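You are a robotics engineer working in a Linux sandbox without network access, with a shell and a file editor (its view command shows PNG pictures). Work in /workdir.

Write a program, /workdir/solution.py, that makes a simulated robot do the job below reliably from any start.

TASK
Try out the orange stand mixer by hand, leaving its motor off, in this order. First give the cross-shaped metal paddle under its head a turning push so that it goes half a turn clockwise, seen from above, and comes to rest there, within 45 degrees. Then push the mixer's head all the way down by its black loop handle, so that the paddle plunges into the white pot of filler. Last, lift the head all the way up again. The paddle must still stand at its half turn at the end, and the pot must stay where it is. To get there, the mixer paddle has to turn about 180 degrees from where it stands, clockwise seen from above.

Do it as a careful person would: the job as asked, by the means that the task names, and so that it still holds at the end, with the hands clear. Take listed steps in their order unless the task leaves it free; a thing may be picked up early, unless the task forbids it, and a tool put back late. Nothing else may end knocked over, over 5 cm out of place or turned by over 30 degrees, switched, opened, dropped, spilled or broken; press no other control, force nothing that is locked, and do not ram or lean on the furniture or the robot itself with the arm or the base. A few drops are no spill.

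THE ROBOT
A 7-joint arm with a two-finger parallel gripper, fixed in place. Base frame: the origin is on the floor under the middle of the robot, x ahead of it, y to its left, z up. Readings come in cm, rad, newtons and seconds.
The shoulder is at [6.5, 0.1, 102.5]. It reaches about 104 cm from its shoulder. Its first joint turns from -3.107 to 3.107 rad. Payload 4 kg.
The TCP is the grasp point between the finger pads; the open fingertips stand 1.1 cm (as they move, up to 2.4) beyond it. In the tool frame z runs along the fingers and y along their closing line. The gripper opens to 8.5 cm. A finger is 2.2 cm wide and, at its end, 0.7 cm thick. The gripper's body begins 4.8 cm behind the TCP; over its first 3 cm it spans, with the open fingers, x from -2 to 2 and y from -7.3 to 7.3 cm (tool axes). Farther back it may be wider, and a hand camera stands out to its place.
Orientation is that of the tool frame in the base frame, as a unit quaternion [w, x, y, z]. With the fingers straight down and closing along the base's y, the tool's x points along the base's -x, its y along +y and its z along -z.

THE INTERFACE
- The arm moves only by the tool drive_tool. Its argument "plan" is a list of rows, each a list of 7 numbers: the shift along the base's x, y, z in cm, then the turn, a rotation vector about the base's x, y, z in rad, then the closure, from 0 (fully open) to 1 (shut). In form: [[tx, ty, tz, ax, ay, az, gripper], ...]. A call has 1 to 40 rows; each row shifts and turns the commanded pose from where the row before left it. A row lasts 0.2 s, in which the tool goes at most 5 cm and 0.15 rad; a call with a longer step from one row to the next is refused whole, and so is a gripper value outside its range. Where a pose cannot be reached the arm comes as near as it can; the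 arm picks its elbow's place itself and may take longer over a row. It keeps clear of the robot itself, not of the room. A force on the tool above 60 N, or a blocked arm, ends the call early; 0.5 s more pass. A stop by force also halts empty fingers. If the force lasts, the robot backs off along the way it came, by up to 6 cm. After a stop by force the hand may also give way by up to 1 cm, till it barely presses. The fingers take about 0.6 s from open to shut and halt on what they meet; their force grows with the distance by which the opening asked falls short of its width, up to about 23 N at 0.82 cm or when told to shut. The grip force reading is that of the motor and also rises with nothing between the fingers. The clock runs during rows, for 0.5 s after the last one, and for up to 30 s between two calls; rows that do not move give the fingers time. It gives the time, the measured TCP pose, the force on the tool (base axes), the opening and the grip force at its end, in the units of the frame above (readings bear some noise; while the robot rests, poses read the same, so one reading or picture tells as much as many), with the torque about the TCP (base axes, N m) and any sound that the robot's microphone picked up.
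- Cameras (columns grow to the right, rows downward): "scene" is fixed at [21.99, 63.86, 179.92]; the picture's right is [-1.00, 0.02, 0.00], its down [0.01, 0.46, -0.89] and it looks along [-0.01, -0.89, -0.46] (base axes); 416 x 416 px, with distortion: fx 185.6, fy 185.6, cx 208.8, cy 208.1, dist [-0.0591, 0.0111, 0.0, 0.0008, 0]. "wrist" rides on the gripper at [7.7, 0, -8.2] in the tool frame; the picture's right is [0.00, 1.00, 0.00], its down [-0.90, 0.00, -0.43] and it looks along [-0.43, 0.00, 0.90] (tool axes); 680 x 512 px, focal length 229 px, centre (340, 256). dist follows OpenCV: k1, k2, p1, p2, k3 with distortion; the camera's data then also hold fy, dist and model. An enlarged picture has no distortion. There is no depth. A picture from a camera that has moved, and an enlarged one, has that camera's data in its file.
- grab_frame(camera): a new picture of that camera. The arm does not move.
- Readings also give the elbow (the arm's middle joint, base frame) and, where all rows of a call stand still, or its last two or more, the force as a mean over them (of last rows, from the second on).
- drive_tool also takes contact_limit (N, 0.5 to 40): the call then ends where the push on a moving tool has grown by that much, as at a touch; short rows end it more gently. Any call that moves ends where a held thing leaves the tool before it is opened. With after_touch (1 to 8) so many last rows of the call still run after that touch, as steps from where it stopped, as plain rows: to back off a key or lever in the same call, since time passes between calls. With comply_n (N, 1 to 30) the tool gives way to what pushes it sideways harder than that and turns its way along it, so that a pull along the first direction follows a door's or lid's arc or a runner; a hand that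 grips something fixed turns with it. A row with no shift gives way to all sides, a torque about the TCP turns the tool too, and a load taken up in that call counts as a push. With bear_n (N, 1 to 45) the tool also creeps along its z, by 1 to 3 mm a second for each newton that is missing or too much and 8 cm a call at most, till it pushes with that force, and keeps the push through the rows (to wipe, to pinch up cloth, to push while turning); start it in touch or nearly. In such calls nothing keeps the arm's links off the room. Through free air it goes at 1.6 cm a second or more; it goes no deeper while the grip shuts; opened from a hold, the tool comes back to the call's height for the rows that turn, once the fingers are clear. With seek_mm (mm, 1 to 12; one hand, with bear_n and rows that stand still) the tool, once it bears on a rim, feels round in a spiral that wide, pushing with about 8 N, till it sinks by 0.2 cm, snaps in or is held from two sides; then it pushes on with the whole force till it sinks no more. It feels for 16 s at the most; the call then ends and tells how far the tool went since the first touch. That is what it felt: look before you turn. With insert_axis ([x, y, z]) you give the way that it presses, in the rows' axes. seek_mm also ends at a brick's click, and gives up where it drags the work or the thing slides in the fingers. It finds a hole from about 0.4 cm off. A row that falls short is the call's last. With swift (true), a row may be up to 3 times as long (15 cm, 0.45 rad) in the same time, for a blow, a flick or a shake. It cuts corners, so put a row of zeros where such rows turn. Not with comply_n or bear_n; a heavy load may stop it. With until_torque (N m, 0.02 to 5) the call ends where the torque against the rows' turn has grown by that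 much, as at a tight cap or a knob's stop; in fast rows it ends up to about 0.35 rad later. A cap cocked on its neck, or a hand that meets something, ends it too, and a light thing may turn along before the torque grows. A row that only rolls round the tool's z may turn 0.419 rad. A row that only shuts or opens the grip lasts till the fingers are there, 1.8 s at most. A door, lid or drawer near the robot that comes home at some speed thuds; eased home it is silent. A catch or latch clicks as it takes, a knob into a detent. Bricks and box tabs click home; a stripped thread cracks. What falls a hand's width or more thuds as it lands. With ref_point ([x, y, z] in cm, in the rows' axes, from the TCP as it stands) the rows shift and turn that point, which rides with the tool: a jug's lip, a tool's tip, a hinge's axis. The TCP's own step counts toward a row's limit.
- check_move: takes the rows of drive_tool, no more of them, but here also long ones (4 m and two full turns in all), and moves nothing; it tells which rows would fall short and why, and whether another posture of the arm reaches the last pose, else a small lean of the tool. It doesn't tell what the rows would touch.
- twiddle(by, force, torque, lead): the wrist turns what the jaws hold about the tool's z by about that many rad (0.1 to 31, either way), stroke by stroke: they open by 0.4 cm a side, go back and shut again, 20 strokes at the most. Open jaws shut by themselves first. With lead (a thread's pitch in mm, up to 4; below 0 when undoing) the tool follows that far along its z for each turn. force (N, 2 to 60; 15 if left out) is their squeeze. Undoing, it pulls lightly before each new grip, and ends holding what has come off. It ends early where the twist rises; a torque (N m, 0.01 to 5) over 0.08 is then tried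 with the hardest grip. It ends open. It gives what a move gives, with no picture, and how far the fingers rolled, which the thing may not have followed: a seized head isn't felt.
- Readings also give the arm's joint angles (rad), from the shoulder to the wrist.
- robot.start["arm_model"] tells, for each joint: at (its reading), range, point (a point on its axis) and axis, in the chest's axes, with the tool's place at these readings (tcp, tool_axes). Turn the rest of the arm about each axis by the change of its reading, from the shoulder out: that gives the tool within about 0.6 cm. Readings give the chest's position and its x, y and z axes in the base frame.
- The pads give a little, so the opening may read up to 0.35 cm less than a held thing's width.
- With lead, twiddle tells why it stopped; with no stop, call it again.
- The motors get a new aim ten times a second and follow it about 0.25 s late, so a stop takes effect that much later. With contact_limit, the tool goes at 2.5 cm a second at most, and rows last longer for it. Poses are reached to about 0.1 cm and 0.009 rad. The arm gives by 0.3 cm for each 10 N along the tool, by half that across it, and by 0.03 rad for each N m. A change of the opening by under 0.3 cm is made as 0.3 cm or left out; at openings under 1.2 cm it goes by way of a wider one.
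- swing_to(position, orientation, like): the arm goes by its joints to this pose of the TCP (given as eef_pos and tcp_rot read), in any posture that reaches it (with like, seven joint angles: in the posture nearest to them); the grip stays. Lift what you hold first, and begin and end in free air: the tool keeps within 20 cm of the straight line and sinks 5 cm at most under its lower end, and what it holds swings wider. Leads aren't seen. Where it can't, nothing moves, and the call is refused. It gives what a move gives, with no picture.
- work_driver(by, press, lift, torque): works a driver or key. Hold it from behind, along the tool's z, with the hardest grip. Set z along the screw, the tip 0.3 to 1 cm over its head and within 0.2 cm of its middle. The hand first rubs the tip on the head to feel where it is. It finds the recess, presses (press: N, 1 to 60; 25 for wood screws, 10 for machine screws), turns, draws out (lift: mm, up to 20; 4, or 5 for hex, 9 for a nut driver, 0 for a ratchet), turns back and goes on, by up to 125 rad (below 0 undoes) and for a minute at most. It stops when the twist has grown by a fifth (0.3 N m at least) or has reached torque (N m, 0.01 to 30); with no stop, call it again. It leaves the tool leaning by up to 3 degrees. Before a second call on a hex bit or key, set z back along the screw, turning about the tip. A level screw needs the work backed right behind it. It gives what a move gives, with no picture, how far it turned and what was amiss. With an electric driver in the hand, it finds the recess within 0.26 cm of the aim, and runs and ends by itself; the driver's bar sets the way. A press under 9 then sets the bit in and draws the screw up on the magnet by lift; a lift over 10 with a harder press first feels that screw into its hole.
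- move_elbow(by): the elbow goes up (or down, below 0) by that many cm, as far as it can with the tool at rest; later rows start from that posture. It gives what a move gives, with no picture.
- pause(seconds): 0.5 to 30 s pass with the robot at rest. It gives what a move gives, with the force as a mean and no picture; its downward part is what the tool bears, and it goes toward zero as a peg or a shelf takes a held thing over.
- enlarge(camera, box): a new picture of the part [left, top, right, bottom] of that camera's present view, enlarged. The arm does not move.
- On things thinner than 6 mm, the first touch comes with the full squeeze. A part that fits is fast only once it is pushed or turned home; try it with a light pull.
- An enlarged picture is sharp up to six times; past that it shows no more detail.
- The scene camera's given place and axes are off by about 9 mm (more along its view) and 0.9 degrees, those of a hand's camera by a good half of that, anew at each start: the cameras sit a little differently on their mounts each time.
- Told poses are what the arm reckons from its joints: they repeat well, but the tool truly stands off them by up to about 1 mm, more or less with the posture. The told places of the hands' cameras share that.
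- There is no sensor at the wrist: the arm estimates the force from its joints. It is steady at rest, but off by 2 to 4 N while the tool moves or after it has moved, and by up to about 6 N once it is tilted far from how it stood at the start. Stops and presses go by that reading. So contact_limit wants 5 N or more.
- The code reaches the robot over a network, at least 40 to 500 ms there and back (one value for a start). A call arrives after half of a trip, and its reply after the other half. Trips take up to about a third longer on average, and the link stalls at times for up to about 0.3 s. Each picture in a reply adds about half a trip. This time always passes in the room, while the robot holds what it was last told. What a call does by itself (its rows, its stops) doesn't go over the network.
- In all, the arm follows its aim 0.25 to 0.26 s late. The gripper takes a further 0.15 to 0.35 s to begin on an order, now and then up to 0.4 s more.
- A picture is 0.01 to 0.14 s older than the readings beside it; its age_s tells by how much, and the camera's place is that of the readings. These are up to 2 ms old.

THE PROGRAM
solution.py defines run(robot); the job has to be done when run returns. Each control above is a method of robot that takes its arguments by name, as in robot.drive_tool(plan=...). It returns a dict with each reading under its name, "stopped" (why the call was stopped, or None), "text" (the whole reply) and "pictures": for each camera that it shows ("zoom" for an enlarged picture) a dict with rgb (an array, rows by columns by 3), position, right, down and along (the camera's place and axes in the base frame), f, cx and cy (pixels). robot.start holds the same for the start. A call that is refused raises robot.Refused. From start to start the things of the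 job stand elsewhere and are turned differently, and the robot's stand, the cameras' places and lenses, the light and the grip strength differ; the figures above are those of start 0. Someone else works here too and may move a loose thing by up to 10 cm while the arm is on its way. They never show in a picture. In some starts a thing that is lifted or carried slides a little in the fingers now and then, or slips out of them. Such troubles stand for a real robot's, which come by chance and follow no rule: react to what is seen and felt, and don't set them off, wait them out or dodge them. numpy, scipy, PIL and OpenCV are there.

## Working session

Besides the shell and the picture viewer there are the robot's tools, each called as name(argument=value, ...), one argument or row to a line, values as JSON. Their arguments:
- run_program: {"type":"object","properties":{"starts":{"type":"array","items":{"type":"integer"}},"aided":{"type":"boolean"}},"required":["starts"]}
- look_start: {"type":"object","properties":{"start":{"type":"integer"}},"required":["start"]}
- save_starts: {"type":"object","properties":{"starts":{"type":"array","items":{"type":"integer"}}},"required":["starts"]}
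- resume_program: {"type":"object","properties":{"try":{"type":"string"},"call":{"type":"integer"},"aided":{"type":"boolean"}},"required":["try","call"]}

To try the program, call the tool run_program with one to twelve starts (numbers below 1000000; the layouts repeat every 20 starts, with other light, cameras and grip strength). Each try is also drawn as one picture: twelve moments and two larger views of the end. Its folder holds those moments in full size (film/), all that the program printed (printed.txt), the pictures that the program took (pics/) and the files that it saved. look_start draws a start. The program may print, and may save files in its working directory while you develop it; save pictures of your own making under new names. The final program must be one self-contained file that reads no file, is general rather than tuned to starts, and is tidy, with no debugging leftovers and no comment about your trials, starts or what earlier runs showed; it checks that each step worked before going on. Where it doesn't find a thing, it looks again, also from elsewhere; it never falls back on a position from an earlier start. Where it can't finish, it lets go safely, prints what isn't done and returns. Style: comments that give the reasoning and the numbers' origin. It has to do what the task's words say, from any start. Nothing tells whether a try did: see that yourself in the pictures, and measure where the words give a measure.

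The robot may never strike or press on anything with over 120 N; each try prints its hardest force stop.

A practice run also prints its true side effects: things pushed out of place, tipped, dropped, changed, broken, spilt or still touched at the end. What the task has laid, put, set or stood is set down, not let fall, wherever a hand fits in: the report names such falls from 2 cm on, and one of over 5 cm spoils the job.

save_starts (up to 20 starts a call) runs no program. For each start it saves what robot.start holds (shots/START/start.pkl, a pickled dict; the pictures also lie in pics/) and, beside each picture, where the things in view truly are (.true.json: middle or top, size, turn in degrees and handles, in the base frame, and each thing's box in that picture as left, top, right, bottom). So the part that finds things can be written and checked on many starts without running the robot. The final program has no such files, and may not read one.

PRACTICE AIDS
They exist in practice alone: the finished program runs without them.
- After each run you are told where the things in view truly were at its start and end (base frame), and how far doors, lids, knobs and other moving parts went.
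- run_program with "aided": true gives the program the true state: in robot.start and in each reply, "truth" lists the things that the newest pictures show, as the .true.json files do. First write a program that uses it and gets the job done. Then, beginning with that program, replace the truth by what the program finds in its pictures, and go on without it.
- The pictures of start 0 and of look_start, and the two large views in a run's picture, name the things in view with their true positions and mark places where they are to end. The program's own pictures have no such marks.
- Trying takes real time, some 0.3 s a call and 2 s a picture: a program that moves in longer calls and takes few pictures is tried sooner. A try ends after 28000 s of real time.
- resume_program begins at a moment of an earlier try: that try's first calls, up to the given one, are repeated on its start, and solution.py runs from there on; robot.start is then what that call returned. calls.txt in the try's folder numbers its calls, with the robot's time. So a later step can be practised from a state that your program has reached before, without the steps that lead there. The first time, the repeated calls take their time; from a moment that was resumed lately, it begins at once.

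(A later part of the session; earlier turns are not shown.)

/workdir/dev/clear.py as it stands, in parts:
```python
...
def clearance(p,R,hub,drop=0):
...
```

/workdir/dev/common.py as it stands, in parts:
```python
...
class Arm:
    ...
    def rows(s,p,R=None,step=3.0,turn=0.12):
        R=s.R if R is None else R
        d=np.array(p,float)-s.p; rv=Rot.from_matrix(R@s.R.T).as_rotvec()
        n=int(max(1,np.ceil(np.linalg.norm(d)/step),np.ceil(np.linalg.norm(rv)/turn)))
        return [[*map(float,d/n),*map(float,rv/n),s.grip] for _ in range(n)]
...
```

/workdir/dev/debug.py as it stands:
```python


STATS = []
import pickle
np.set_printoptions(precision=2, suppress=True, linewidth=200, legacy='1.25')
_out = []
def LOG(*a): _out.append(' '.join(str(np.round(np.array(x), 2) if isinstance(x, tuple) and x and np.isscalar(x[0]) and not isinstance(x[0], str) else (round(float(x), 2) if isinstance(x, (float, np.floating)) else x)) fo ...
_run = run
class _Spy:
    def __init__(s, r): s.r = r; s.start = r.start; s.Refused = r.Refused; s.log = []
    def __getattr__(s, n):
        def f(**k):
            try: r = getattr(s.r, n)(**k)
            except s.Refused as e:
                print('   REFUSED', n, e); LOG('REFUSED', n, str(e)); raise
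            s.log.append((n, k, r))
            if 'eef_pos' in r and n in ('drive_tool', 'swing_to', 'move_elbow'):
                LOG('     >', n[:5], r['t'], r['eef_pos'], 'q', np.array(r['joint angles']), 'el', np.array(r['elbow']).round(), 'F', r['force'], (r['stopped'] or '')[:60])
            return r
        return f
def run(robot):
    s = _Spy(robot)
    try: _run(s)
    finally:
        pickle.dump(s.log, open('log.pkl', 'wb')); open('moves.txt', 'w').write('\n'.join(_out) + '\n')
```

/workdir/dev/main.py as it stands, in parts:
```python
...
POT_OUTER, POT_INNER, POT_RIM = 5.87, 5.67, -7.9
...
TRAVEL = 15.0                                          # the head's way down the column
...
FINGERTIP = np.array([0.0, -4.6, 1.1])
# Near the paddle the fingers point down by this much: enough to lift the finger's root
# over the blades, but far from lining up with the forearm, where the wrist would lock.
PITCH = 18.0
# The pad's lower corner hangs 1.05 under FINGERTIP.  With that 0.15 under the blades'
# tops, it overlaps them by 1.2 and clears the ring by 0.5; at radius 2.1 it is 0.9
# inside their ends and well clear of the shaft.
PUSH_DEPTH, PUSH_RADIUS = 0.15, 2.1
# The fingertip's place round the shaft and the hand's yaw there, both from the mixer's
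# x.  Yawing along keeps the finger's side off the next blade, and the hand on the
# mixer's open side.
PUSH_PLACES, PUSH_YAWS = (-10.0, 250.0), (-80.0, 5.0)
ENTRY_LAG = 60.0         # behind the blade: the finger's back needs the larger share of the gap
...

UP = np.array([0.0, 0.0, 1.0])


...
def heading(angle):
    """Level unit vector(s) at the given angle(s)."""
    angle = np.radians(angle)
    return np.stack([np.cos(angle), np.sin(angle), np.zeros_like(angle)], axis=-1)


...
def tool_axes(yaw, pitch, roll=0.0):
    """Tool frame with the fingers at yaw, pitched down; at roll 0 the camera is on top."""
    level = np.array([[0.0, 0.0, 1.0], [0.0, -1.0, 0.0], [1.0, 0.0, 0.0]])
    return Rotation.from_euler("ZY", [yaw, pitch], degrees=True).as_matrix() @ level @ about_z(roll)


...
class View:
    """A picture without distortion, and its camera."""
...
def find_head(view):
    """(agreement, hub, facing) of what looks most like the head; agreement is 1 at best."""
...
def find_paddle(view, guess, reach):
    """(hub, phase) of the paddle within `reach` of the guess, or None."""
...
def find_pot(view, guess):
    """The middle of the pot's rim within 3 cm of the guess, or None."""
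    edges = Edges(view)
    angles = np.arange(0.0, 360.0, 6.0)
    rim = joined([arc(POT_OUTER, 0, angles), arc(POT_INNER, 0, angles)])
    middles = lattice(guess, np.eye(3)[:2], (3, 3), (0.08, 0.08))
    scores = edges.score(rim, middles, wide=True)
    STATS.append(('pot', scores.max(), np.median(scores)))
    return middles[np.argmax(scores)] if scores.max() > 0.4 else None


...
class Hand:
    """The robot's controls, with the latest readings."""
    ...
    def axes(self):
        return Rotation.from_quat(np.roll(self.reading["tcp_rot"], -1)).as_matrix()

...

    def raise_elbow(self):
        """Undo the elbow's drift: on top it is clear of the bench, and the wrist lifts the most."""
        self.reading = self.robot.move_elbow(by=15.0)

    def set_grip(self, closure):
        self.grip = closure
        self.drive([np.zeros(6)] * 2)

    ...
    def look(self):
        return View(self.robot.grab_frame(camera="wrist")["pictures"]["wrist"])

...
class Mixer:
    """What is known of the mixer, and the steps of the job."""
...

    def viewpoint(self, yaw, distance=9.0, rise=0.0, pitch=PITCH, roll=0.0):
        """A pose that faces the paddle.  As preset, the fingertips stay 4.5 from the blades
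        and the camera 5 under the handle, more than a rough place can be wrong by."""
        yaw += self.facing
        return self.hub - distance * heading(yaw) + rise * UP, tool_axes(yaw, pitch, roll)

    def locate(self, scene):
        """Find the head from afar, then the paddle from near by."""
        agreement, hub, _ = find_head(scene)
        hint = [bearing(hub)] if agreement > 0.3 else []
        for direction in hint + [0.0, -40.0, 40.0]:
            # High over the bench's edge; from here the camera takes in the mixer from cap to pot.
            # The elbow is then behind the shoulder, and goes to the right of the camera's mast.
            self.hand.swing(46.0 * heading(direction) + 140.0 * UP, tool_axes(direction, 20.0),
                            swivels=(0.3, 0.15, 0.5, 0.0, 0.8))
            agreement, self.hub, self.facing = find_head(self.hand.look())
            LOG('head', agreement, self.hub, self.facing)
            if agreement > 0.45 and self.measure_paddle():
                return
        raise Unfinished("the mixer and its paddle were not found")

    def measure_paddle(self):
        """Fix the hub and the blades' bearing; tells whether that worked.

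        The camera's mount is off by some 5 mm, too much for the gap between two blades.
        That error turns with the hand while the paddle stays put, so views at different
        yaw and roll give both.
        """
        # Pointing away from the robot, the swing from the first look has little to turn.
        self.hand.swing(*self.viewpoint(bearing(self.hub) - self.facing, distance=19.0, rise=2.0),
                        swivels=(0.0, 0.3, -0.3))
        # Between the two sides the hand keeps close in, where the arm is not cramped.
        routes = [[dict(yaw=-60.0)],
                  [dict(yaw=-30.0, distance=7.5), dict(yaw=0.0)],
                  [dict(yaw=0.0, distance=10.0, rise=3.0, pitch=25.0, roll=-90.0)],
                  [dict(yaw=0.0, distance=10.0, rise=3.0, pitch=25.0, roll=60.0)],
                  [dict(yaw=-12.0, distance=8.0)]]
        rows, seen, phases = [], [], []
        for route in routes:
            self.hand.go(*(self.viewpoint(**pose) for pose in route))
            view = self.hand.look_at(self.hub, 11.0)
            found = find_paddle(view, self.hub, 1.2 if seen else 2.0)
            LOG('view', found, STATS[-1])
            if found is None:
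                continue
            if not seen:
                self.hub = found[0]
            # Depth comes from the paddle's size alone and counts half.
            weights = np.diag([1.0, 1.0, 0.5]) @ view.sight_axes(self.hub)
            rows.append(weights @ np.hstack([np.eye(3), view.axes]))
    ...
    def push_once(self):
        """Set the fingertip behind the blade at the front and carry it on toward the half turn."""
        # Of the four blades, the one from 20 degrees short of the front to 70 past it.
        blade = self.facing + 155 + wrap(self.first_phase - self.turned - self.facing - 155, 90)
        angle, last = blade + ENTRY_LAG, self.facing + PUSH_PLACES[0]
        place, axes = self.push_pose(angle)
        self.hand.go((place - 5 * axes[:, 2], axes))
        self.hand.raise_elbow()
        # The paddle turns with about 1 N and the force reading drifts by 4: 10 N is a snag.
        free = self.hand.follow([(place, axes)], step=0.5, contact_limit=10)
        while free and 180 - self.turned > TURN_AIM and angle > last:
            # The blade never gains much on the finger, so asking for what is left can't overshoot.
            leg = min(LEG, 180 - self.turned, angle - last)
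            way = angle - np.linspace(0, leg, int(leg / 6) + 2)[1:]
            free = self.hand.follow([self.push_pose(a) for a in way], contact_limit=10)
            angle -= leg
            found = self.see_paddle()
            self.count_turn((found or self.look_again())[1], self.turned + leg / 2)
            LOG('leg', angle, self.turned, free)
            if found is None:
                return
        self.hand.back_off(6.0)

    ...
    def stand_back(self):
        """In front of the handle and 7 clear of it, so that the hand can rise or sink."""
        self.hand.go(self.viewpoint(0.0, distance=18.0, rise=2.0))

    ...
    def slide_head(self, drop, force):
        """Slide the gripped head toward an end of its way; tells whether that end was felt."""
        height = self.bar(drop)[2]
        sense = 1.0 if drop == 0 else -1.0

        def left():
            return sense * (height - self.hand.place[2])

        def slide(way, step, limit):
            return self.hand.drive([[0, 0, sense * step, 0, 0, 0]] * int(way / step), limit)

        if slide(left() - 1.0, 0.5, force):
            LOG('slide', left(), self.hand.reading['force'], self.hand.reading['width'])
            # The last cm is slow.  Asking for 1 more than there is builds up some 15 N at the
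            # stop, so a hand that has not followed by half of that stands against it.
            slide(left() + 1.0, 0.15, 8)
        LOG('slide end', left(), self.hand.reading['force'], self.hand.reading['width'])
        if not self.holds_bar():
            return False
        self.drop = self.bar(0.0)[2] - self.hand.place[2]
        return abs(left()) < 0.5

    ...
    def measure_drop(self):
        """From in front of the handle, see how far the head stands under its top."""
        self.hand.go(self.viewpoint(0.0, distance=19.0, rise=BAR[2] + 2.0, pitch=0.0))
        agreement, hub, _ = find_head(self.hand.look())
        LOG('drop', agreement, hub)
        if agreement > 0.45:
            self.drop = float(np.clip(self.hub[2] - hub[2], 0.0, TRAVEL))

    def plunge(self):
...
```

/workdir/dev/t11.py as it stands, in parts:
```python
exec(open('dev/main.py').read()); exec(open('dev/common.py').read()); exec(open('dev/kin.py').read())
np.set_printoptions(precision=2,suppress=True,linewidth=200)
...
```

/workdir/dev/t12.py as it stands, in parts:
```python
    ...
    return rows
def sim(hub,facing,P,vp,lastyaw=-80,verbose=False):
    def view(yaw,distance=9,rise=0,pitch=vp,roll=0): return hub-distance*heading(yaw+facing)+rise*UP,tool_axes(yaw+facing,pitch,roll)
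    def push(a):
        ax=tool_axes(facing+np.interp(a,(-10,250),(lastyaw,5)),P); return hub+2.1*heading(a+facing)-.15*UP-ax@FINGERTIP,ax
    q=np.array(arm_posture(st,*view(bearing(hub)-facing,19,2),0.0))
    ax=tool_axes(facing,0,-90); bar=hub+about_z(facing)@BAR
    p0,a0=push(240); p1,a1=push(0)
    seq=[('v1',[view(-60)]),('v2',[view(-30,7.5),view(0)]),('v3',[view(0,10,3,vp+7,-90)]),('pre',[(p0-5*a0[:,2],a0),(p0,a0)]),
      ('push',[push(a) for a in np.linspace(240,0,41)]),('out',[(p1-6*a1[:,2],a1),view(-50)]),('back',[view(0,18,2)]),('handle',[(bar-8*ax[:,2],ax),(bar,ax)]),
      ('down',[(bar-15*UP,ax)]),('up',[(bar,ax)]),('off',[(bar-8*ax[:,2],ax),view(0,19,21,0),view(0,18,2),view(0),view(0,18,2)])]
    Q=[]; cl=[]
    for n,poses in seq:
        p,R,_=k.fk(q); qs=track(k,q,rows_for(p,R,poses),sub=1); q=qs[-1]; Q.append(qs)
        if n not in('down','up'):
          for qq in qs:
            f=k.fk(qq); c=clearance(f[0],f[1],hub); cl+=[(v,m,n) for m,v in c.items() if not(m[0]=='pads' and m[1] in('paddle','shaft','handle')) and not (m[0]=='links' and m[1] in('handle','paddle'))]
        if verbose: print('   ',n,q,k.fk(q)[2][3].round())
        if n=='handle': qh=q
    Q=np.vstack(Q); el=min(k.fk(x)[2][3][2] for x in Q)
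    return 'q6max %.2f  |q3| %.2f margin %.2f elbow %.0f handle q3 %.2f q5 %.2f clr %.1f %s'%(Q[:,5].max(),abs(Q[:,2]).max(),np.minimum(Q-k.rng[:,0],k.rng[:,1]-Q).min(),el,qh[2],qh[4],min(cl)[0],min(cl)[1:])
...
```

```bash
cd /workdir && python3 - <<'E'
s=open('dev/main.py').read()
def rep(a,b):
    global s
    assert s.count(a)==1,(s.count(a),a)
    s=s.replace(a,b)
rep('''# Near the paddle the fingers point down by this much: enough to lift the finger's root
# over the blades, but far from lining up with the forearm, where the wrist would lock.
PITCH = 18.0
# The pad's lower corner hangs 1.05 under FINGERTIP.  With that 0.15 under the blades'
# tops, it overlaps them by 1.2 and clears the ring by 0.5; at radius 2.1 it is 0.9
# inside their ends and well clear of the shaft.
PUSH_DEPTH, PUSH_RADIUS = 0.15, 2.1
''','''# Near the paddle the fingers point down by this much.  That lifts the finger's root off
# the ring, and keeps the hand 30 or more out of line with the forearm, where the wrist locks.
PITCH = 10.0
# The pad's lower corner hangs 1.1 under FINGERTIP.  With that 0.1 under the blades'
# tops, it overlaps them by 1.2 and clears the ring by 0.5; at radius 2.1 it is 0.9
# inside their ends and well clear of the shaft.
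PUSH_DEPTH, PUSH_RADIUS = 0.1, 2.1
''')
rep("(-10.0, 250.0), (-80.0, 5.0)","(-10.0, 250.0), (-76.0, 5.0)")
a=s.index("    def raise_elbow"); b=s.index("    def set_grip"); s=s[:a]+s[b:]
rep("        self.hand.raise_elbow()\n        # The paddle turns","        # The paddle turns")
rep("            self.hand.raise_elbow()\n","")
rep("distance=9.0, rise=0.0, pitch=PITCH","distance=9.0, rise=1.5, pitch=PITCH")
rep("distance=19.0, rise=2.0),","distance=19.0, rise=3.0, pitch=18.0),")
rep('''                  [dict(yaw=0.0, distance=10.0, rise=3.0, pitch=25.0, roll=-90.0)],
                  [dict(yaw=0.0, distance=10.0, rise=3.0, pitch=25.0, roll=60.0)],
''','''                  [dict(yaw=0.0, distance=9.0, rise=6.0, pitch=17.0, roll=-90.0)],
                  [dict(yaw=0.0, distance=9.0, rise=4.0, pitch=17.0, roll=60.0)],
''')
rep("self.viewpoint(0.0, distance=18.0, rise=2.0)","self.viewpoint(0.0, distance=18.0)")
open('dev/main.py','w').write(s)
E
sed -i 's/def view(yaw,distance=9,rise=0/def view(yaw,distance=9,rise=1.5/; s/view(bearing(hub)-facing,19,2)/view(bearing(hub)-facing,19,3,18)/; s/view(0,10,3,vp+7,-90)/view(0,9,6,vp+7,-90)/; s/lastyaw=-80/lastyaw=-76/' dev/t12.py; python3 dev/t12.py "[(10,10)]"
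python3 - <<'E'
exec(open('/workdir/dev/main.py').read()); exec(open('/workdir/dev/clear.py').read())
hub=np.zeros(3)
for kw in (dict(y=-60,d=9,r=1.5,p=10,ro=0),dict(y=-30,d=7.5,r=1.5,p=10,ro=0),dict(y=0,d=9,r=1.5,p=10,ro=0),dict(y=0,d=9,r=4,p=14,ro=-45),dict(y=0,d=9,r=6,p=17,ro=-90),dict(y=0,d=9,r=5,p=17,ro=0),dict(y=0,d=9,r=4,p=17,ro=60)):
    c=clearance(hub-kw['d']*heading(kw['y'])+kw['r']*UP,tool_axes(kw['y'],kw['p'],kw['ro']),hub)
    print(kw,[(round(v,1),m) for v,m in sorted((v,m) for m,v in c.items())[:3]])
E
```

```text
push pitch 10 view pitch 10
  66 -30 q6max -0.58  |q3| 0.42 margin 0.10 elbow 135 handle q3 -0.07 q5 1.19 clr 2.4 (('links', 'shaft'), 'push')
  66 -40 q6max -0.56  |q3| 0.25 margin 0.21 elbow 133 handle q3 0.09 q5 1.30 clr 2.4 (('links', 'shaft'), 'push')
  71 -35 q6max -0.56  |q3| 0.34 margin 0.26 elbow 132 handle q3 0.21 q5 1.18 clr 2.4 (('links', 'shaft'), 'push')
  76 -30 q6max -0.54  |q3| 0.55 margin 0.33 elbow 128 handle q3 0.37 q5 1.05 clr 2.4 (('links', 'shaft'), 'push')
  76 -40 q6max -0.39  |q3| 0.90 margin 0.45 elbow 126 handle q3 0.37 q5 1.16 clr 2.4 (('links', 'shaft'), 'push')
{'y': -60, 'd': 9, 'r': 1.5, 'p': 10, 'ro': 0} [(np.float64(5.9), ('pads', 'paddle')), (np.float64(8.2), ('cam', 'handle')), (np.float64(8.4), ('pads', 'shaft'))]
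{'y': -30, 'd': 7.5, 'r': 1.5, 'p': 10, 'ro': 0} [(np.float64(4.6), ('pads', 'paddle')), (np.float64(6.0), ('cam', 'handle')), (np.float64(7.1), ('pads', 'shaft'))]
{'y': 0, 'd': 9, 'r': 1.5, 'p': 10, 'ro': 0} [(np.float64(5.9), ('pads', 'paddle')), (np.float64(7.8), ('cam', 'handle')), (np.float64(8.4), ('pads', 'shaft'))]
{'y': 0, 'd': 9, 'r': 4, 'p': 14, 'ro': -45} [(np.float64(5.9), ('pads', 'paddle')), (np.float64(6.9), ('cam', 'handle')), (np.float64(7.0), ('pads', 'shaft'))]
{'y': 0, 'd': 9, 'r': 6, 'p': 17, 'ro': -90} [(np.float64(4.3), ('links', 'handle')), (np.float64(5.2), ('links', 'motor')), (np.float64(5.3), ('pads', 'motor'))]
{'y': 0, 'd': 9, 'r': 5, 'p': 17, 'ro': 0} [(np.float64(4.1), ('cam', 'handle')), (np.float64(7.1), ('pads', 'paddle')), (np.float64(8.3), ('pads', 'shaft'))]
{'y': 0, 'd': 9, 'r': 4, 'p': 17, 'ro': 60} [(np.float64(6.1), ('pads', 'paddle')), (np.float64(6.2), ('links', 'handle')), (np.float64(6.2), ('pads', 'shaft'))]
```

```bash
cd /workdir && sed -i 's/distance=9.0, rise=6.0, pitch=17.0, roll=-90.0/rise=5.0, pitch=17.0, roll=-90.0/; s/distance=9.0, rise=4.0, pitch=17.0, roll=60.0/rise=4.0, pitch=17.0, roll=60.0/' dev/main.py && cat dev/main.py dev/debug.py > solution.py; python3 -m py_compile solution.py
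cat > dev/rep.py <<'E'
import sys,glob,re,pickle,numpy as np
for d in sorted(glob.glob(f'runs/{sys.argv[1]}_start*')):
    T=open(d+'/moves.txt').read().splitlines(); L=pickle.load(open(d+'/log.pkl','rb'))
    Q=np.array([r['joint angles'] for n,k,r in L if n=='drive_tool'])
    sc=[np.array(re.findall(r'\[([^\]]*)\]',l)[-1].split(),float) for l in T if l.startswith(('see','view'))]; sc=np.array(sc)
    cal=[l for l in T if l.startswith('calib')]
    print(d[9:], 'head',[l.split()[1] for l in T if l.startswith('head')],'q6max %.2f q3 %.2f'%(Q[:,5].max(),abs(Q[:,2]).max()),'minscore %.2f ratio %.1f'%(sc[:,0].min(),(sc[:,0]/sc[:,1]).min()),
      'legs',[round(float(l.split()[2])) for l in T if l.startswith('leg')],'pot',[re.findall(r"'pot', ([\d.]{4})",l) for l in T if l.startswith('pot')])
    print('      ',cal,[ (l.split()[-5],l.split()[-2]) for l in T if l.startswith('slide')], [l for l in T if l.startswith(('drop','REF'))], [l[-60:] for l in T if 'stopped' in l and 'force on the tool changed' not in l and 'force on the tool' not in l])
E
```

```text
(no output)
```

run_program(
  starts=[13,5,9,14,2,15],
)

```text
start 13: the program ran to its end; ended at 108 s after 42 calls; force stops 0; side effects: none; picture: runs/009_start13/film.png
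truly, at the start (base frame, cm): mixer paddle middle [76.0, -40.0, 111.1], turned to 0.0 degrees (shut 0.0, open 360.0); mixer head middle [79.5, -40.0, 129.4], slid to 0.0 (shut 0.0, open 15.0); blue sleeved connector middle [60.0, -1.5, 88.9], turned -90.0 degrees; red sleeved connector middle [60.0, 11.0, 88.9], turned -90.0 degrees; filled pine block middle [60.0, -14.0, 89.0], turned -90.0 degrees; hot air switch middle [70.8, -10.5, 92.0], turned to 0.0 degrees (shut 0.0, open 90.0)
truly, at the end (base frame, cm): mixer paddle middle [76.0, -40.0, 111.1], turned to 178.2 degrees (shut 0.0, open 360.0); mixer head middle [79.5, -40.0, 129.4], slid to 0.0 (shut 0.0, open 15.0); dust mask middle [55.0, -38.5, 91.2], turned -90.0 degrees; mixing pot middle [76.0, -40.0, 95.5], turned 0.0 degrees; mixer switch middle [68.3, -56.3, 93.2], turned to 0.0 degrees (shut 0.0, open 90.0); filled pine block middle [60.0, -14.0, 89.0], turned -90.0 degrees; hot air switch middle [70.8, -10.5, 92.0], turned to 0.0 degrees (shut 0.0, open 90.0); blue sleeved connector middle [60.0, -1.5, 88.9], turned -90.0 degrees
truly, parts that move: mixer paddle turns from 0 (shut) to 360 (open) degrees: 0 at the start, 0 to 178.2 on the way, 178.2 at the end; mixer head slides from 0 (shut) to 150 (open) mm: 0 at the start, 0 to 150 on the way, 0 at the end; hot air switch turns from 0 (shut) to 90 (open) degrees: 0 at the start, 0 to 0 on the way, 0 at the end; mixer switch turns from 0 (shut) to 90 (open) degrees: 0 at the start, 0 to 0 on the way, 0 at the end; shaker cover turns from 0 (shut) to 95 (open) degrees: -0 at the start, -0 to -0 on the way, -0 at the end; fourth finishing bench drawer slides from 0 (shut) to 400 (open) mm: 0 at the start, 0 to 0 on the way, 0 at the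 end; shaker cradle slides from -15 (shut) to 15 (open) mm: 0 at the start, 0 to 0 on the way, 0 at the end
Done: the paddle stands 178 degrees clockwise, and the head went down and is up again.

start 5: the program ran to its end; ended at 103 s after 42 calls; force stops 0; side effects: none; picture: runs/009_start5/film.png
truly, at the start (base frame, cm): mixer paddle middle [76.0, -30.0, 111.1], turned to 0.0 degrees (shut 0.0, open 360.0); mixer head middle [79.5, -30.0, 129.4], slid to 0.0 (shut 0.0, open 15.0); blue sleeved connector middle [60.0, 8.5, 88.9], turned -90.0 degrees; filled pine block middle [60.0, -4.0, 89.0], turned -90.0 degrees; red sleeved connector middle [60.0, 21.0, 88.9], turned -90.0 degrees; hot air switch middle [70.8, -0.5, 92.0], turned to 0.0 degrees (shut 0.0, open 90.0)
truly, at the end (base frame, cm): mixer paddle middle [76.0, -30.0, 111.1], turned to 179.8 degrees (shut 0.0, open 360.0); mixer head middle [79.5, -30.0, 129.4], slid to 0.0 (shut 0.0, open 15.0); dust mask middle [55.0, -42.2, 91.2], turned -90.0 degrees; mixing pot middle [76.0, -30.0, 95.5], turned 0.0 degrees; filled pine block middle [60.0, -4.0, 89.0], turned -90.0 degrees; hot air switch middle [70.8, -0.5, 92.0], turned to 0.0 degrees (shut 0.0, open 90.0); blue sleeved connector middle [60.0, 8.5, 88.9], turned -90.0 degrees
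truly, parts that move: mixer paddle turns from 0 (shut) to 360 (open) degrees: 0 at the start, 0 to 179.8 on the way, 179.8 at the end; mixer head slides from 0 (shut) to 150 (open) mm: 0 at the start, 0 to 150 on the way, 0 at the end; hot air switch turns from 0 (shut) to 90 (open) degrees: 0 at the start, 0 to 0 on the way, 0 at the end; mixer switch turns from 0 (shut) to 90 (open) degrees: 0 at the start, 0 to 0 on the way, 0 at the end; shaker cover turns from 0 (shut) to 95 (open) degrees: -0 at the start, -0 to -0 on the way, -0 at the end; fourth finishing bench drawer slides from 0 (shut) to 400 (open) mm: 0 at the start, 0 to 0 on the way, 0 at the end; shaker cradle slides from -15 (shut) to 15 (open) mm: 0 at the start, 0 to 0 on the way, 0 at the end
Done: the paddle stands 180 degrees clockwise, and the head went down and is up again.

start 9: the program ran to its end; ended at 101 s after 42 calls; force stops 0; side effects: none; picture: runs/009_start9/film.png
truly, at the start (base frame, cm): mixer paddle middle [66.0, -40.0, 111.1], turned to 0.0 degrees (shut 0.0, open 360.0); mixer head middle [69.5, -40.0, 129.4], slid to 0.0 (shut 0.0, open 15.0); blue sleeved connector middle [50.0, -1.5, 88.9], turned -90.0 degrees; filled pine block middle [50.0, -14.0, 89.0], turned -90.0 degrees; red sleeved connector middle [50.0, 11.0, 88.9], turned -90.0 degrees; hot air switch middle [60.8, -10.5, 92.0], turned to 0.0 degrees (shut 0.0, open 90.0)
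truly, at the end (base frame, cm): mixer paddle middle [66.0, -40.0, 111.1], turned to 178.2 degrees (shut 0.0, open 360.0); mixer head middle [69.5, -40.0, 129.4], slid to 0.0 (shut 0.0, open 15.0); dust mask middle [45.0, -44.2, 91.2], turned -90.0 degrees; mixing pot middle [66.0, -40.0, 95.5], turned 0.0 degrees; mixer switch middle [58.3, -56.3, 93.2], turned to 0.0 degrees (shut 0.0, open 90.0); filled pine block middle [50.0, -14.0, 89.0], turned -90.0 degrees; hot air switch middle [60.8, -10.5, 92.0], turned to 0.0 degrees (shut 0.0, open 90.0); blue sleeved connector middle [50.0, -1.5, 88.9], turned -90.0 degrees
truly, parts that move: mixer paddle turns from 0 (shut) to 360 (open) degrees: 0 at the start, 0 to 178.2 on the way, 178.2 at the end; mixer head slides from 0 (shut) to 150 (open) mm: 0 at the start, 0 to 150 on the way, 0 at the end; hot air switch turns from 0 (shut) to 90 (open) degrees: 0 at the start, 0 to 0 on the way, 0 at the end; mixer switch turns from 0 (shut) to 90 (open) degrees: 0 at the start, 0 to 0 on the way, 0 at the end; shaker cover turns from 0 (shut) to 95 (open) degrees: -0 at the start, -0 to -0 on the way, -0 at the end; shaker cradle slides from -15 (shut) to 15 (open) mm: 0 at the start, 0 to 0 on the way, 0 at the end
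Done: the paddle stands 178 degrees clockwise, and the head went down and is up again.

start 14: the program ran to its end; ended at 106 s after 42 calls; force stops 0; side effects: none; picture: runs/009_start14/film.png
truly, at the start (base frame, cm): mixer paddle middle [71.0, -35.0, 111.1], turned to 0.0 degrees (shut 0.0, open 360.0); mixer head middle [74.5, -35.0, 129.4], slid to 0.0 (shut 0.0, open 15.0); blue sleeved connector middle [55.0, 3.5, 88.9], turned -90.0 degrees; filled pine block middle [55.0, -9.0, 89.0], turned -90.0 degrees; red sleeved connector middle [55.0, 16.0, 88.9], turned -90.0 degrees; hot air switch middle [65.8, -5.5, 92.0], turned to 0.0 degrees (shut 0.0, open 90.0)
truly, at the end (base frame, cm): mixer paddle middle [71.0, -35.0, 111.1], turned to 180.7 degrees (shut 0.0, open 360.0); mixer head middle [74.5, -35.0, 129.4], slid to 0.0 (shut 0.0, open 15.0); dust mask middle [50.0, -42.7, 91.2], turned -90.0 degrees; mixing pot middle [71.0, -35.0, 95.5], turned 0.0 degrees; mixer switch middle [63.3, -51.3, 93.2], turned to 0.0 degrees (shut 0.0, open 90.0); filled pine block middle [55.0, -9.0, 89.0], turned -90.0 degrees; hot air switch middle [65.8, -5.5, 92.0], turned to 0.0 degrees (shut 0.0, open 90.0); blue sleeved connector middle [55.0, 3.5, 88.9], turned -90.0 degrees
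truly, parts that move: mixer paddle turns from 0 (shut) to 360 (open) degrees: 0 at the start, 0 to 180.7 on the way, 180.7 at the end; mixer head slides from 0 (shut) to 150 (open) mm: 0 at the start, 0 to 150 on the way, 0 at the end; hot air switch turns from 0 (shut) to 90 (open) degrees: 0 at the start, 0 to 0 on the way, 0 at the end; mixer switch turns from 0 (shut) to 90 (open) degrees: 0 at the start, 0 to 0 on the way, 0 at the end; shaker cover turns from 0 (shut) to 95 (open) degrees: -0 at the start, -0 to -0 on the way, -0 at the end; fourth finishing bench drawer slides from 0 (shut) to 400 (open) mm: 0 at the start, 0 to 0 on the way, 0 at the end; shaker cradle slides from -15 (shut) to 15 (open) mm: 0 at the start, 0 to 0 on the way, 0 at the end
Done: the paddle stands 181 degrees clockwise, and the head went down and is up again.

start 2: the program ran to its end; ended at 95 s after 42 calls; force stops 0; side effects: none; picture: runs/009_start2/film.png
truly, at the start (base frame, cm): mixer paddle middle [71.0, -40.0, 111.1], turned to 0.0 degrees (shut 0.0, open 360.0); mixer head middle [74.5, -40.0, 129.4], slid to 0.0 (shut 0.0, open 15.0); blue sleeved connector middle [55.0, -1.5, 88.9], turned -90.0 degrees; filled pine block middle [55.0, -14.0, 89.0], turned -90.0 degrees; red sleeved connector middle [55.0, 11.0, 88.9], turned -90.0 degrees; hot air switch middle [65.8, -10.5, 92.0], turned to 0.0 degrees (shut 0.0, open 90.0)
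truly, at the end (base frame, cm): mixer paddle middle [71.0, -40.0, 111.1], turned to 181.3 degrees (shut 0.0, open 360.0); mixer head middle [74.5, -40.0, 129.4], slid to 0.0 (shut 0.0, open 15.0); dust mask middle [50.0, -45.1, 91.2], turned -90.0 degrees; mixing pot middle [71.0, -40.0, 95.5], turned 0.0 degrees; filled pine block middle [55.0, -14.0, 89.0], turned -90.0 degrees; hot air switch middle [65.8, -10.5, 92.0], turned to 0.0 degrees (shut 0.0, open 90.0); blue sleeved connector middle [55.0, -1.5, 88.9], turned -90.0 degrees
truly, parts that move: mixer paddle turns from 0 (shut) to 360 (open) degrees: 0 at the start, 0 to 181.3 on the way, 181.3 at the end; mixer head slides from 0 (shut) to 150 (open) mm: 0 at the start, 0 to 150 on the way, 0 at the end; hot air switch turns from 0 (shut) to 90 (open) degrees: 0 at the start, 0 to 0 on the way, 0 at the end; mixer switch turns from 0 (shut) to 90 (open) degrees: 0 at the start, 0 to 0 on the way, 0 at the end; shaker cover turns from 0 (shut) to 95 (open) degrees: -0 at the start, -0 to -0 on the way, -0 at the end; fourth finishing bench drawer slides from 0 (shut) to 400 (open) mm: 0 at the start, 0 to 0 on the way, 0 at the end; shaker cradle slides from -15 (shut) to 15 (open) mm: 0 at the start, 0 to 0 on the way, 0 at the end
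Done: the paddle stands 182 degrees clockwise, and the head went down and is up again.

start 15: the program ran to its end; ended at 95 s after 42 calls; force stops 0; side effects: none; picture: runs/009_start15/film.png
truly, at the start (base frame, cm): mixer paddle middle [76.0, -35.0, 111.1], turned to 0.0 degrees (shut 0.0, open 360.0); mixer head middle [79.5, -35.0, 129.4], slid to 0.0 (shut 0.0, open 15.0); blue sleeved connector middle [60.0, 3.5, 88.9], turned -90.0 degrees; filled pine block middle [60.0, -9.0, 89.0], turned -90.0 degrees; red sleeved connector middle [60.0, 16.0, 88.9], turned -90.0 degrees; hot air switch middle [70.8, -5.5, 92.0], turned to 0.0 degrees (shut 0.0, open 90.0)
truly, at the end (base frame, cm): mixer paddle middle [76.0, -35.0, 111.1], turned to 179.9 degrees (shut 0.0, open 360.0); mixer head middle [79.5, -35.0, 129.4], slid to 0.0 (shut 0.0, open 15.0); dust mask middle [55.0, -38.2, 91.2], turned -90.0 degrees; mixing pot middle [76.0, -35.0, 95.5], turned 0.0 degrees; filled pine block middle [60.0, -9.0, 89.0], turned -90.0 degrees; hot air switch middle [70.8, -5.5, 92.0], turned to 0.0 degrees (shut 0.0, open 90.0); blue sleeved connector middle [60.0, 3.5, 88.9], turned -90.0 degrees
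truly, parts that move: mixer paddle turns from 0 (shut) to 360 (open) degrees: 0 at the start, 0 to 179.9 on the way, 179.9 at the end; mixer head slides from 0 (shut) to 150 (open) mm: 0 at the start, 0 to 150 on the way, 0 at the end; hot air switch turns from 0 (shut) to 90 (open) degrees: 0 at the start, 0 to 0 on the way, 0 at the end; mixer switch turns from 0 (shut) to 90 (open) degrees: 0 at the start, 0 to 0 on the way, 0 at the end; shaker cover turns from 0 (shut) to 95 (open) degrees: -0 at the start, -0 to -0 on the way, -0 at the end; fourth finishing bench drawer slides from 0 (shut) to 400 (open) mm: 0 at the start, 0 to 0 on the way, 0 at the end; shaker cradle slides from -15 (shut) to 15 (open) mm: 0 at the start, 0 to 0 on the way, 0 at the end
Done: the paddle stands 180 degrees clockwise, and the head went down and is up again.
```

```bash
cd /workdir && python3 dev/rep.py 009; cat runs/009_start5/calls.txt | cut -c1-140; ls runs/009_start5/pics
```

```text
start13 head ['0.61'] q6max -0.33 q3 1.03 minscore 0.42 ratio 2.1 legs [28, 73, 125, 178] pot [['0.70'], ['0.77']]
       ['calib [ 75.98 -40.   108.95  -0.38  -0.07  -0.41] 0.43 0.04 [0.  0.5 0. ]'] [('2.3', '11.0]'), ('-0.05', '4.6]'), ('1.35', '-5.2]'), ('0.03', '-1.5]')] ['drop 0.75 [ 75.84 -39.56 109.03]'] []
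start14 head ['0.71'] q6max -0.60 q3 0.72 minscore 0.43 ratio 2.3 legs [26, 73, 124, 180] pot [['0.74'], ['0.76']]
       ['calib [ 70.99 -34.97 108.88  -0.11  -0.39   0.36] 0.42 0.05 [0. 0. 0.]'] [('2.33', '7.5]'), ('0.02', '-1.2]'), ('1.76', '-9.0]'), ('-0.02', '-4.0]')] ['drop 0.74 [ 71.5  -34.91 109.07]'] []
start15 head ['0.68'] q6max -0.46 q3 0.81 minscore 0.46 ratio 2.3 legs [28, 76, 126, 180] pot [['0.73'], ['0.77']]
       ['calib [ 76.06 -34.97 108.92  -0.18  -0.39  -1.03] 0.43 0.01 [0. 0. 0.]'] [('2.12', '9.5]'), ('0.04', '-0.1]'), ('1.7', '-4.2]'), ('-0.04', '-0.9]')] ['drop 0.78 [ 75.49 -34.8  109.66]'] []
start2 head ['0.64'] q6max -0.51 q3 0.81 minscore 0.39 ratio 1.9 legs [26, 72, 126, 181] pot [['0.73'], ['0.77']]
       ['calib [ 71.02 -40.03 108.85   0.46  -0.45  -0.63] 0.42 0.02 [0. 0. 0.]'] [('1.81', '6.3]'), ('0.05', '-1.6]'), ('1.76', '-6.6]'), ('-0.02', '-2.4]')] ['drop 0.74 [ 70.75 -40.46 109.49]'] []
start5 head ['0.69'] q6max -0.49 q3 0.81 minscore 0.44 ratio 2.5 legs [28, 70, 126, 180] pot [['0.76'], ['0.78']]
       ['calib [ 75.97 -29.99 108.81   0.18  -0.72  -0.42] 0.42 0.04 [ 0.   0.  -0.5]'] [('2.4', '9.3]'), ('-0.06', '0.6]'), ('1.24', '-6.2]'), ('0.01', '-2.1]')] ['drop 0.77 [ 76.07 -30.25 109.62]'] []
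start9 head ['0.72'] q6max -0.70 q3 0.49 minscore 0.51 ratio 2.5 legs [28, 75, 127, 177] pot [['0.73'], ['0.79']]
       ['calib [ 66.04 -39.97 108.98  -0.26   0.02  -0.13] 0.42 0.02 [ 0.   0.  -0.5]'] [('2.21', '11.0]'), ('-0.01', '3.5]'), ('1.25', '-4.4]'), ('-0.0', '0.5]')] ['drop 0.76 [ 66.12 -39.77 108.9 ]'] []
1 9.4 s swing_to
2 9.7 s grab_frame
3 14.8 s swing_to
4 17.5 s drive_tool
5 17.8 s enlarge
6 22.3 s drive_tool
7 22.5 s enlarge
8 26.5 s drive_tool
9 26.7 s enlarge
10 30.7 s drive_tool
11 33.4 s drive_tool
12 36.4 s drive_tool
13 36.6 s enlarge
14 40.0 s drive_tool
15 40.2 s enlarge
16 43.5 s drive_tool
17 43.8 s enlarge
18 47.1 s drive_tool
19 47.3 s enlarge
20 49.3 s drive_tool
21 50.6 s drive_tool
22 50.9 s enlarge
23 52.2 s drive_tool
24 52.5 s enlarge
25 55.8 s drive_tool
26 59.3 s drive_tool
27 63.3 s drive_tool
28 65.4 s drive_tool
29 71.5 s drive_tool
30 76.7 s drive_tool
31 83.0 s drive_tool
32 86.5 s drive_tool
33 88.5 s drive_tool
34 90.0 s drive_tool
35 93.6 s drive_tool
36 93.8 s grab_frame
37 96.9 s drive_tool
38 98.7 s drive_tool
39 98.9 s enlarge
40 100.4 s drive_tool
41 100.6 s enlarge
42 102.6 s drive_tool
000_scene.json
000_scene.png
000_wrist.json
000_wrist.png
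003_wrist.json
003_wrist.png
007_zoom.json
007_zoom.png
010_zoom.json
010_zoom.png
012_zoom.json
012_zoom.png
018_zoom.json
018_zoom.png
020_zoom.json
020_zoom.png
023_zoom.json
023_zoom.png
025_zoom.json
025_zoom.png
029_zoom.json
029_zoom.png
031_zoom.json
031_zoom.png
050_wrist.json
050_wrist.png
054_zoom.json
054_zoom.png
056_zoom.json
056_zoom.png
```

```bash
cd /workdir && python3 - <<'E'
s=open('dev/main.py').read()
def rep(a,b):
    global s
    assert s.count(a)==1,(s.count(a),a)
    s=s.replace(a,b)
rep("find_paddle(view, self.hub, 1.2 if seen else 2.0)","find_paddle(view, self.hub, reach=2.0)")
rep('''            # The last cm is slow.  Asking for 1 more than there is builds up some 15 N at the
            # stop, so a hand that has not followed by half of that stands against it.
            slide(left() + 1.0, 0.15, 8)
''','''            # The last cm is slow, and gentler because the guide's friction is already borne.
            # It asks for more than there is, by what the arm gives under the force (1 cm for
            # 15 N), so a hand that stays at the end's height stands against the stop.
            slide(left() + force / 15, 0.15, force - 7)
''')
rep('''        agreement, hub, _ = find_head(self.hand.look())
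        LOG('drop', agreement, hub)
        if agreement > 0.45:
            self.drop = float(np.clip(self.hub[2] - hub[2], 0.0, TRAVEL))
''','''        view = self.hand.look()
        agreement, hub, _ = find_head(view)
        LOG('drop', agreement, hub - view.axes @ self.camera_error)
        if agreement > 0.45:
            self.drop = float(np.clip((self.hub + view.axes @ self.camera_error - hub)[2], 0.0, TRAVEL))
''')
open('dev/main.py','w').write(s)
E
cat > dev/t13.py <<'E'
exec(open('dev/main.py').read()); import pickle,glob,sys,time
STATS=[]; np.set_printoptions(precision=2,suppress=True,linewidth=200)
_f=fit_head
def fit_head(*a):
    r=_f(*a); C.append((round(r[0],2),int(a[3]),r[1].round())); return r
for d in sorted(glob.glob(f'runs/{sys.argv[1]}_start*')):
    L=pickle.load(open(d+'/log.pkl','rb'))
    for n,k,r in L:
        if n=='grab_frame':
            C=[]; t=time.time(); find_head(View(r['pictures']['wrist'])); print(d[9:],round(time.time()-t,1),C)
    Z=[r for n,k,r in L if n=='enlarge']; v=View(Z[-1]['pictures']['zoom'])
    import re
    cal=[l for l in open(d+'/moves.txt') if l.startswith('calib')][-1]; x=np.array(re.findall(r'\[([^\]]*)\]',cal)[0].split(),float)
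    g=x[:3]+POT_RIM*UP+v.axes@x[3:]
    out=[]
    for off in ((0,0),(5,0),(-5,0),(0,5),(0,-5),(4,4),(-4,-4)):
        m=find_pot(v,g+[*off,0]); out.append((round(float(STATS[-1][1]),2), None if m is None else round(float(np.linalg.norm(m-g-[*off,0])),1)))
    print('    pot',out)
E
python3 dev/t13.py 009
```

```text
start13 0.4 [(0.61, 2553, array([ 76., -39., 109.])), (-0.43, 582, array([116., -86.,  15.])), (-0.68, 63, array([ 226., -584., -290.]))]
start13 0.3 [(0.75, 6702, array([ 76., -40., 109.])), (-0.11, 2306, array([ 66., -50.,  90.]))]
    pot [(0.78, 0.1), (0.38, None), (0.31, None), (0.32, None), (0.31, None), (0.33, None), (0.31, None)]
start14 0.6 [(0.71, 3038, array([ 72., -35., 109.])), (-0.37, 727, array([102., -77.,  19.])), (-0.27, 140, array([ 83.,  63., -11.])), (-0.96, 90, array([ 175., -536., -265.]))]
start14 0.4 [(0.74, 6270, array([ 71., -35., 109.])), (0.05, 2114, array([ 62., -46.,  90.])), (0.0, 227, array([ 51., -30., 100.]))]
    pot [(0.77, 0.0), (0.36, None), (0.29, None), (0.32, None), (0.29, None), (0.31, None), (0.31, None)]
start15 0.4 [(0.68, 2858, array([ 76., -35., 110.])), (-0.38, 695, array([108., -75.,  25.])), (-0.79, 91, array([ 232., -618., -328.]))]
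start15 0.3 [(0.78, 7170, array([ 75., -35., 110.])), (-0.05, 2598, array([ 65., -45.,  92.]))]
    pot [(0.77, 0.1), (0.39, None), (0.29, None), (0.32, None), (0.31, None), (0.34, None), (0.31, None)]
start2 0.6 [(0.64, 3109, array([ 71., -40., 110.])), (-0.42, 665, array([101., -84.,  23.])), (-0.54, 154, array([70., 30., 31.])), (-0.67, 67, array([ 245., -794., -436.]))]
start2 0.3 [(0.74, 6873, array([ 71., -40., 109.])), (-0.08, 2551, array([ 61., -52.,  91.]))]
    pot [(0.77, 0.1), (0.39, None), (0.3, None), (0.31, None), (0.27, None), (0.31, None), (0.3, None)]
start5 0.4 [(0.69, 2727, array([ 76., -30., 109.])), (-0.41, 679, array([109., -66.,  25.])), (-0.73, 85, array([ 250., -658., -386.]))]
start5 0.3 [(0.77, 6709, array([ 76., -30., 110.])), (-0.05, 2440, array([ 67., -42.,  90.]))]
    pot [(0.78, 0.1), (0.42, 3.1), (0.34, None), (0.37, None), (0.33, None), (0.36, None), (0.37, None)]
start9 0.5 [(0.72, 3340, array([ 66., -40., 109.])), (-0.41, 766, array([ 93., -81.,  21.])), (-1.0, 115, array([ 219.,   81., -260.])), (-0.63, 82, array([ 182., -686., -392.]))]
start9 0.3 [(0.76, 6558, array([ 66., -40., 109.])), (0.02, 2292, array([ 57., -51.,  89.]))]
    pot [(0.79, 0.1), (0.42, 2.5), (0.36, None), (0.37, None), (0.36, None), (0.38, None), (0.36, None)]
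```

```bash
cd /workdir && sed -i 's/if scores.max() > 0.4 else None/if scores.max() > 0.5 else None/; s/agreement > 0.45/agreement > HEAD_AGREEMENT/; s/if agreement > 0.3 else/if agreement > HEAD_AGREEMENT else/' dev/main.py && python3 - <<'E'
s=open('/workdir/dev/main.py').read()
s=s.replace('''
UP = np.array''','''HEAD_AGREEMENT = 0.35    # the head itself fits its shape by about 0.7, other orange things by about 0

UP = np.array''',1)
open('/workdir/dev/main.py','w').write(s)
E
cat > dev/fault.py <<'E'

# fault injection for the recovery branches: drop the handle once on each way, miss one picture
_drive = Hand.drive; _n = {'down': 0, 'up': 0, 'see': 0}
def _faulty(self, rows, contact_limit=None):
    if self.grip == 1.0 and len(rows) > 20 and abs(rows[0][2]) == 0.5:
        key = 'down' if rows[0][2] < 0 else 'up'; _n[key] += 1
        if _n[key] == 1:
            _drive(self, rows[:15] if key == 'down' else rows[:2], contact_limit); self.grip = 0.0
            _drive(self, [np.zeros(6)] * 2); LOG('FAULT', key); return False
    return _drive(self, rows, contact_limit)
Hand.drive = _faulty
_see = Mixer.see_paddle
def _blind(self, reach=0.5):
    _n['see'] += 1
    return None if _n['see'] in (2, 3) else _see(self, reach)
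Mixer.see_paddle = _blind
_fp = find_paddle; _n['fp'] = 0
def find_paddle(*a, **k):
    _n['fp'] += 1; r = _fp(*a, **k)
    return None if _n['fp'] == 1 else r
E
cat dev/main.py dev/debug.py dev/fault.py > solution.py; python3 -m py_compile solution.py
```

```text
(no output)
```

run_program(
  starts=[13,3],
  aided=true,
)

```text
start 13: the program ran to its end; ended at 131 s after 57 calls; force stops 0; side effects: none; picture: runs/010_start13/film.png
truly, at the start (base frame, cm): mixer paddle middle [76.0, -40.0, 111.1], turned to 0.0 degrees (shut 0.0, open 360.0); mixer head middle [79.5, -40.0, 129.4], slid to 0.0 (shut 0.0, open 15.0); blue sleeved connector middle [60.0, -1.5, 88.9], turned -90.0 degrees; red sleeved connector middle [60.0, 11.0, 88.9], turned -90.0 degrees; filled pine block middle [60.0, -14.0, 89.0], turned -90.0 degrees; hot air switch middle [70.8, -10.5, 92.0], turned to 0.0 degrees (shut 0.0, open 90.0)
truly, at the end (base frame, cm): mixer paddle middle [76.0, -40.0, 104.2], turned to 182.5 degrees (shut 0.0, open 360.0); mixer head middle [79.5, -40.0, 122.4], slid to 6.97 (shut 0.0, open 15.0); dust mask middle [55.0, -38.5, 91.2], turned -90.0 degrees; mixing pot middle [76.0, -40.0, 95.5], turned 0.0 degrees; mixer switch middle [68.3, -56.3, 93.2], turned to 0.0 degrees (shut 0.0, open 90.0); filled pine block middle [60.0, -14.0, 89.0], turned -90.0 degrees; hot air switch middle [70.8, -10.5, 92.0], turned to 0.0 degrees (shut 0.0, open 90.0)
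truly, parts that move: mixer paddle turns from 0 (shut) to 360 (open) degrees: 0 at the start, 0 to 182.5 on the way, 182.5 at the end; mixer head slides from 0 (shut) to 150 (open) mm: 0 at the start, 0 to 69.7 on the way, 69.7 at the end; hot air switch turns from 0 (shut) to 90 (open) degrees: 0 at the start, 0 to 0 on the way, 0 at the end; mixer switch turns from 0 (shut) to 90 (open) degrees: 0 at the start, 0 to 0 on the way, 0 at the end; shaker cover turns from 0 (shut) to 95 (open) degrees: -0 at the start, -0 to -0 on the way, -0 at the end; fourth finishing bench drawer slides from 0 (shut) to 400 (open) mm: 0 at the start, 0 to 0 on the way, 0 at the end; shaker cradle slides from -15 (shut) to 15 (open) mm: 0 at the start, 0 to 0 on the way, 0 at the end
Stopped: a move fell short (out of reach). Not done: push the head down, lift the head, confirm the end state.

start 3: the program ran to its end; ended at 120 s after 57 calls; force stops 0; side effects: none; picture: runs/010_start3/film.png
truly, at the start (base frame, cm): mixer paddle middle [66.0, -35.0, 111.1], turned to 0.0 degrees (shut 0.0, open 360.0); mixer head middle [69.5, -35.0, 129.4], slid to 0.0 (shut 0.0, open 15.0); blue sleeved connector middle [50.0, 3.5, 88.9], turned -90.0 degrees; filled pine block middle [50.0, -9.0, 89.0], turned -90.0 degrees; hot air switch middle [60.8, -5.5, 92.0], turned to 0.0 degrees (shut 0.0, open 90.0); red sleeved connector middle [50.0, 16.0, 88.9], turned -90.0 degrees; dust mask middle [45.0, -38.0, 91.2], turned -90.0 degrees
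truly, at the end (base frame, cm): mixer paddle middle [66.0, -35.0, 104.4], turned to 180.9 degrees (shut 0.0, open 360.0); mixer head middle [69.5, -35.0, 122.7], slid to 6.68 (shut 0.0, open 15.0); dust mask middle [45.0, -38.0, 91.2], turned -90.0 degrees; mixing pot middle [66.0, -35.0, 95.5], turned 0.0 degrees; mixer switch middle [58.3, -51.3, 93.2], turned to 0.0 degrees (shut 0.0, open 90.0); filled pine block middle [50.0, -9.0, 89.0], turned -90.0 degrees; hot air switch middle [60.8, -5.5, 92.0], turned to 0.0 degrees (shut 0.0, open 90.0)
truly, parts that move: mixer paddle turns from 0 (shut) to 360 (open) degrees: 0 at the start, 0 to 180.9 on the way, 180.9 at the end; mixer head slides from 0 (shut) to 150 (open) mm: 0 at the start, 0 to 66.8 on the way, 66.8 at the end; hot air switch turns from 0 (shut) to 90 (open) degrees: 0 at the start, 0 to 0 on the way, 0 at the end; mixer switch turns from 0 (shut) to 90 (open) degrees: 0 at the start, 0 to 0 on the way, 0 at the end; shaker cover turns from 0 (shut) to 95 (open) degrees: -0 at the start, -0 to -0 on the way, -0 at the end; fourth finishing bench drawer slides from 0 (shut) to 400 (open) mm: 0 at the start, 0 to 0 on the way, 0 at the end; shaker cradle slides from -15 (shut) to 15 (open) mm: 0 at the start, 0 to 0 on the way, 0 at the end
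Stopped: a move fell short (out of reach). Not done: push the head down, lift the head, confirm the end state.
```

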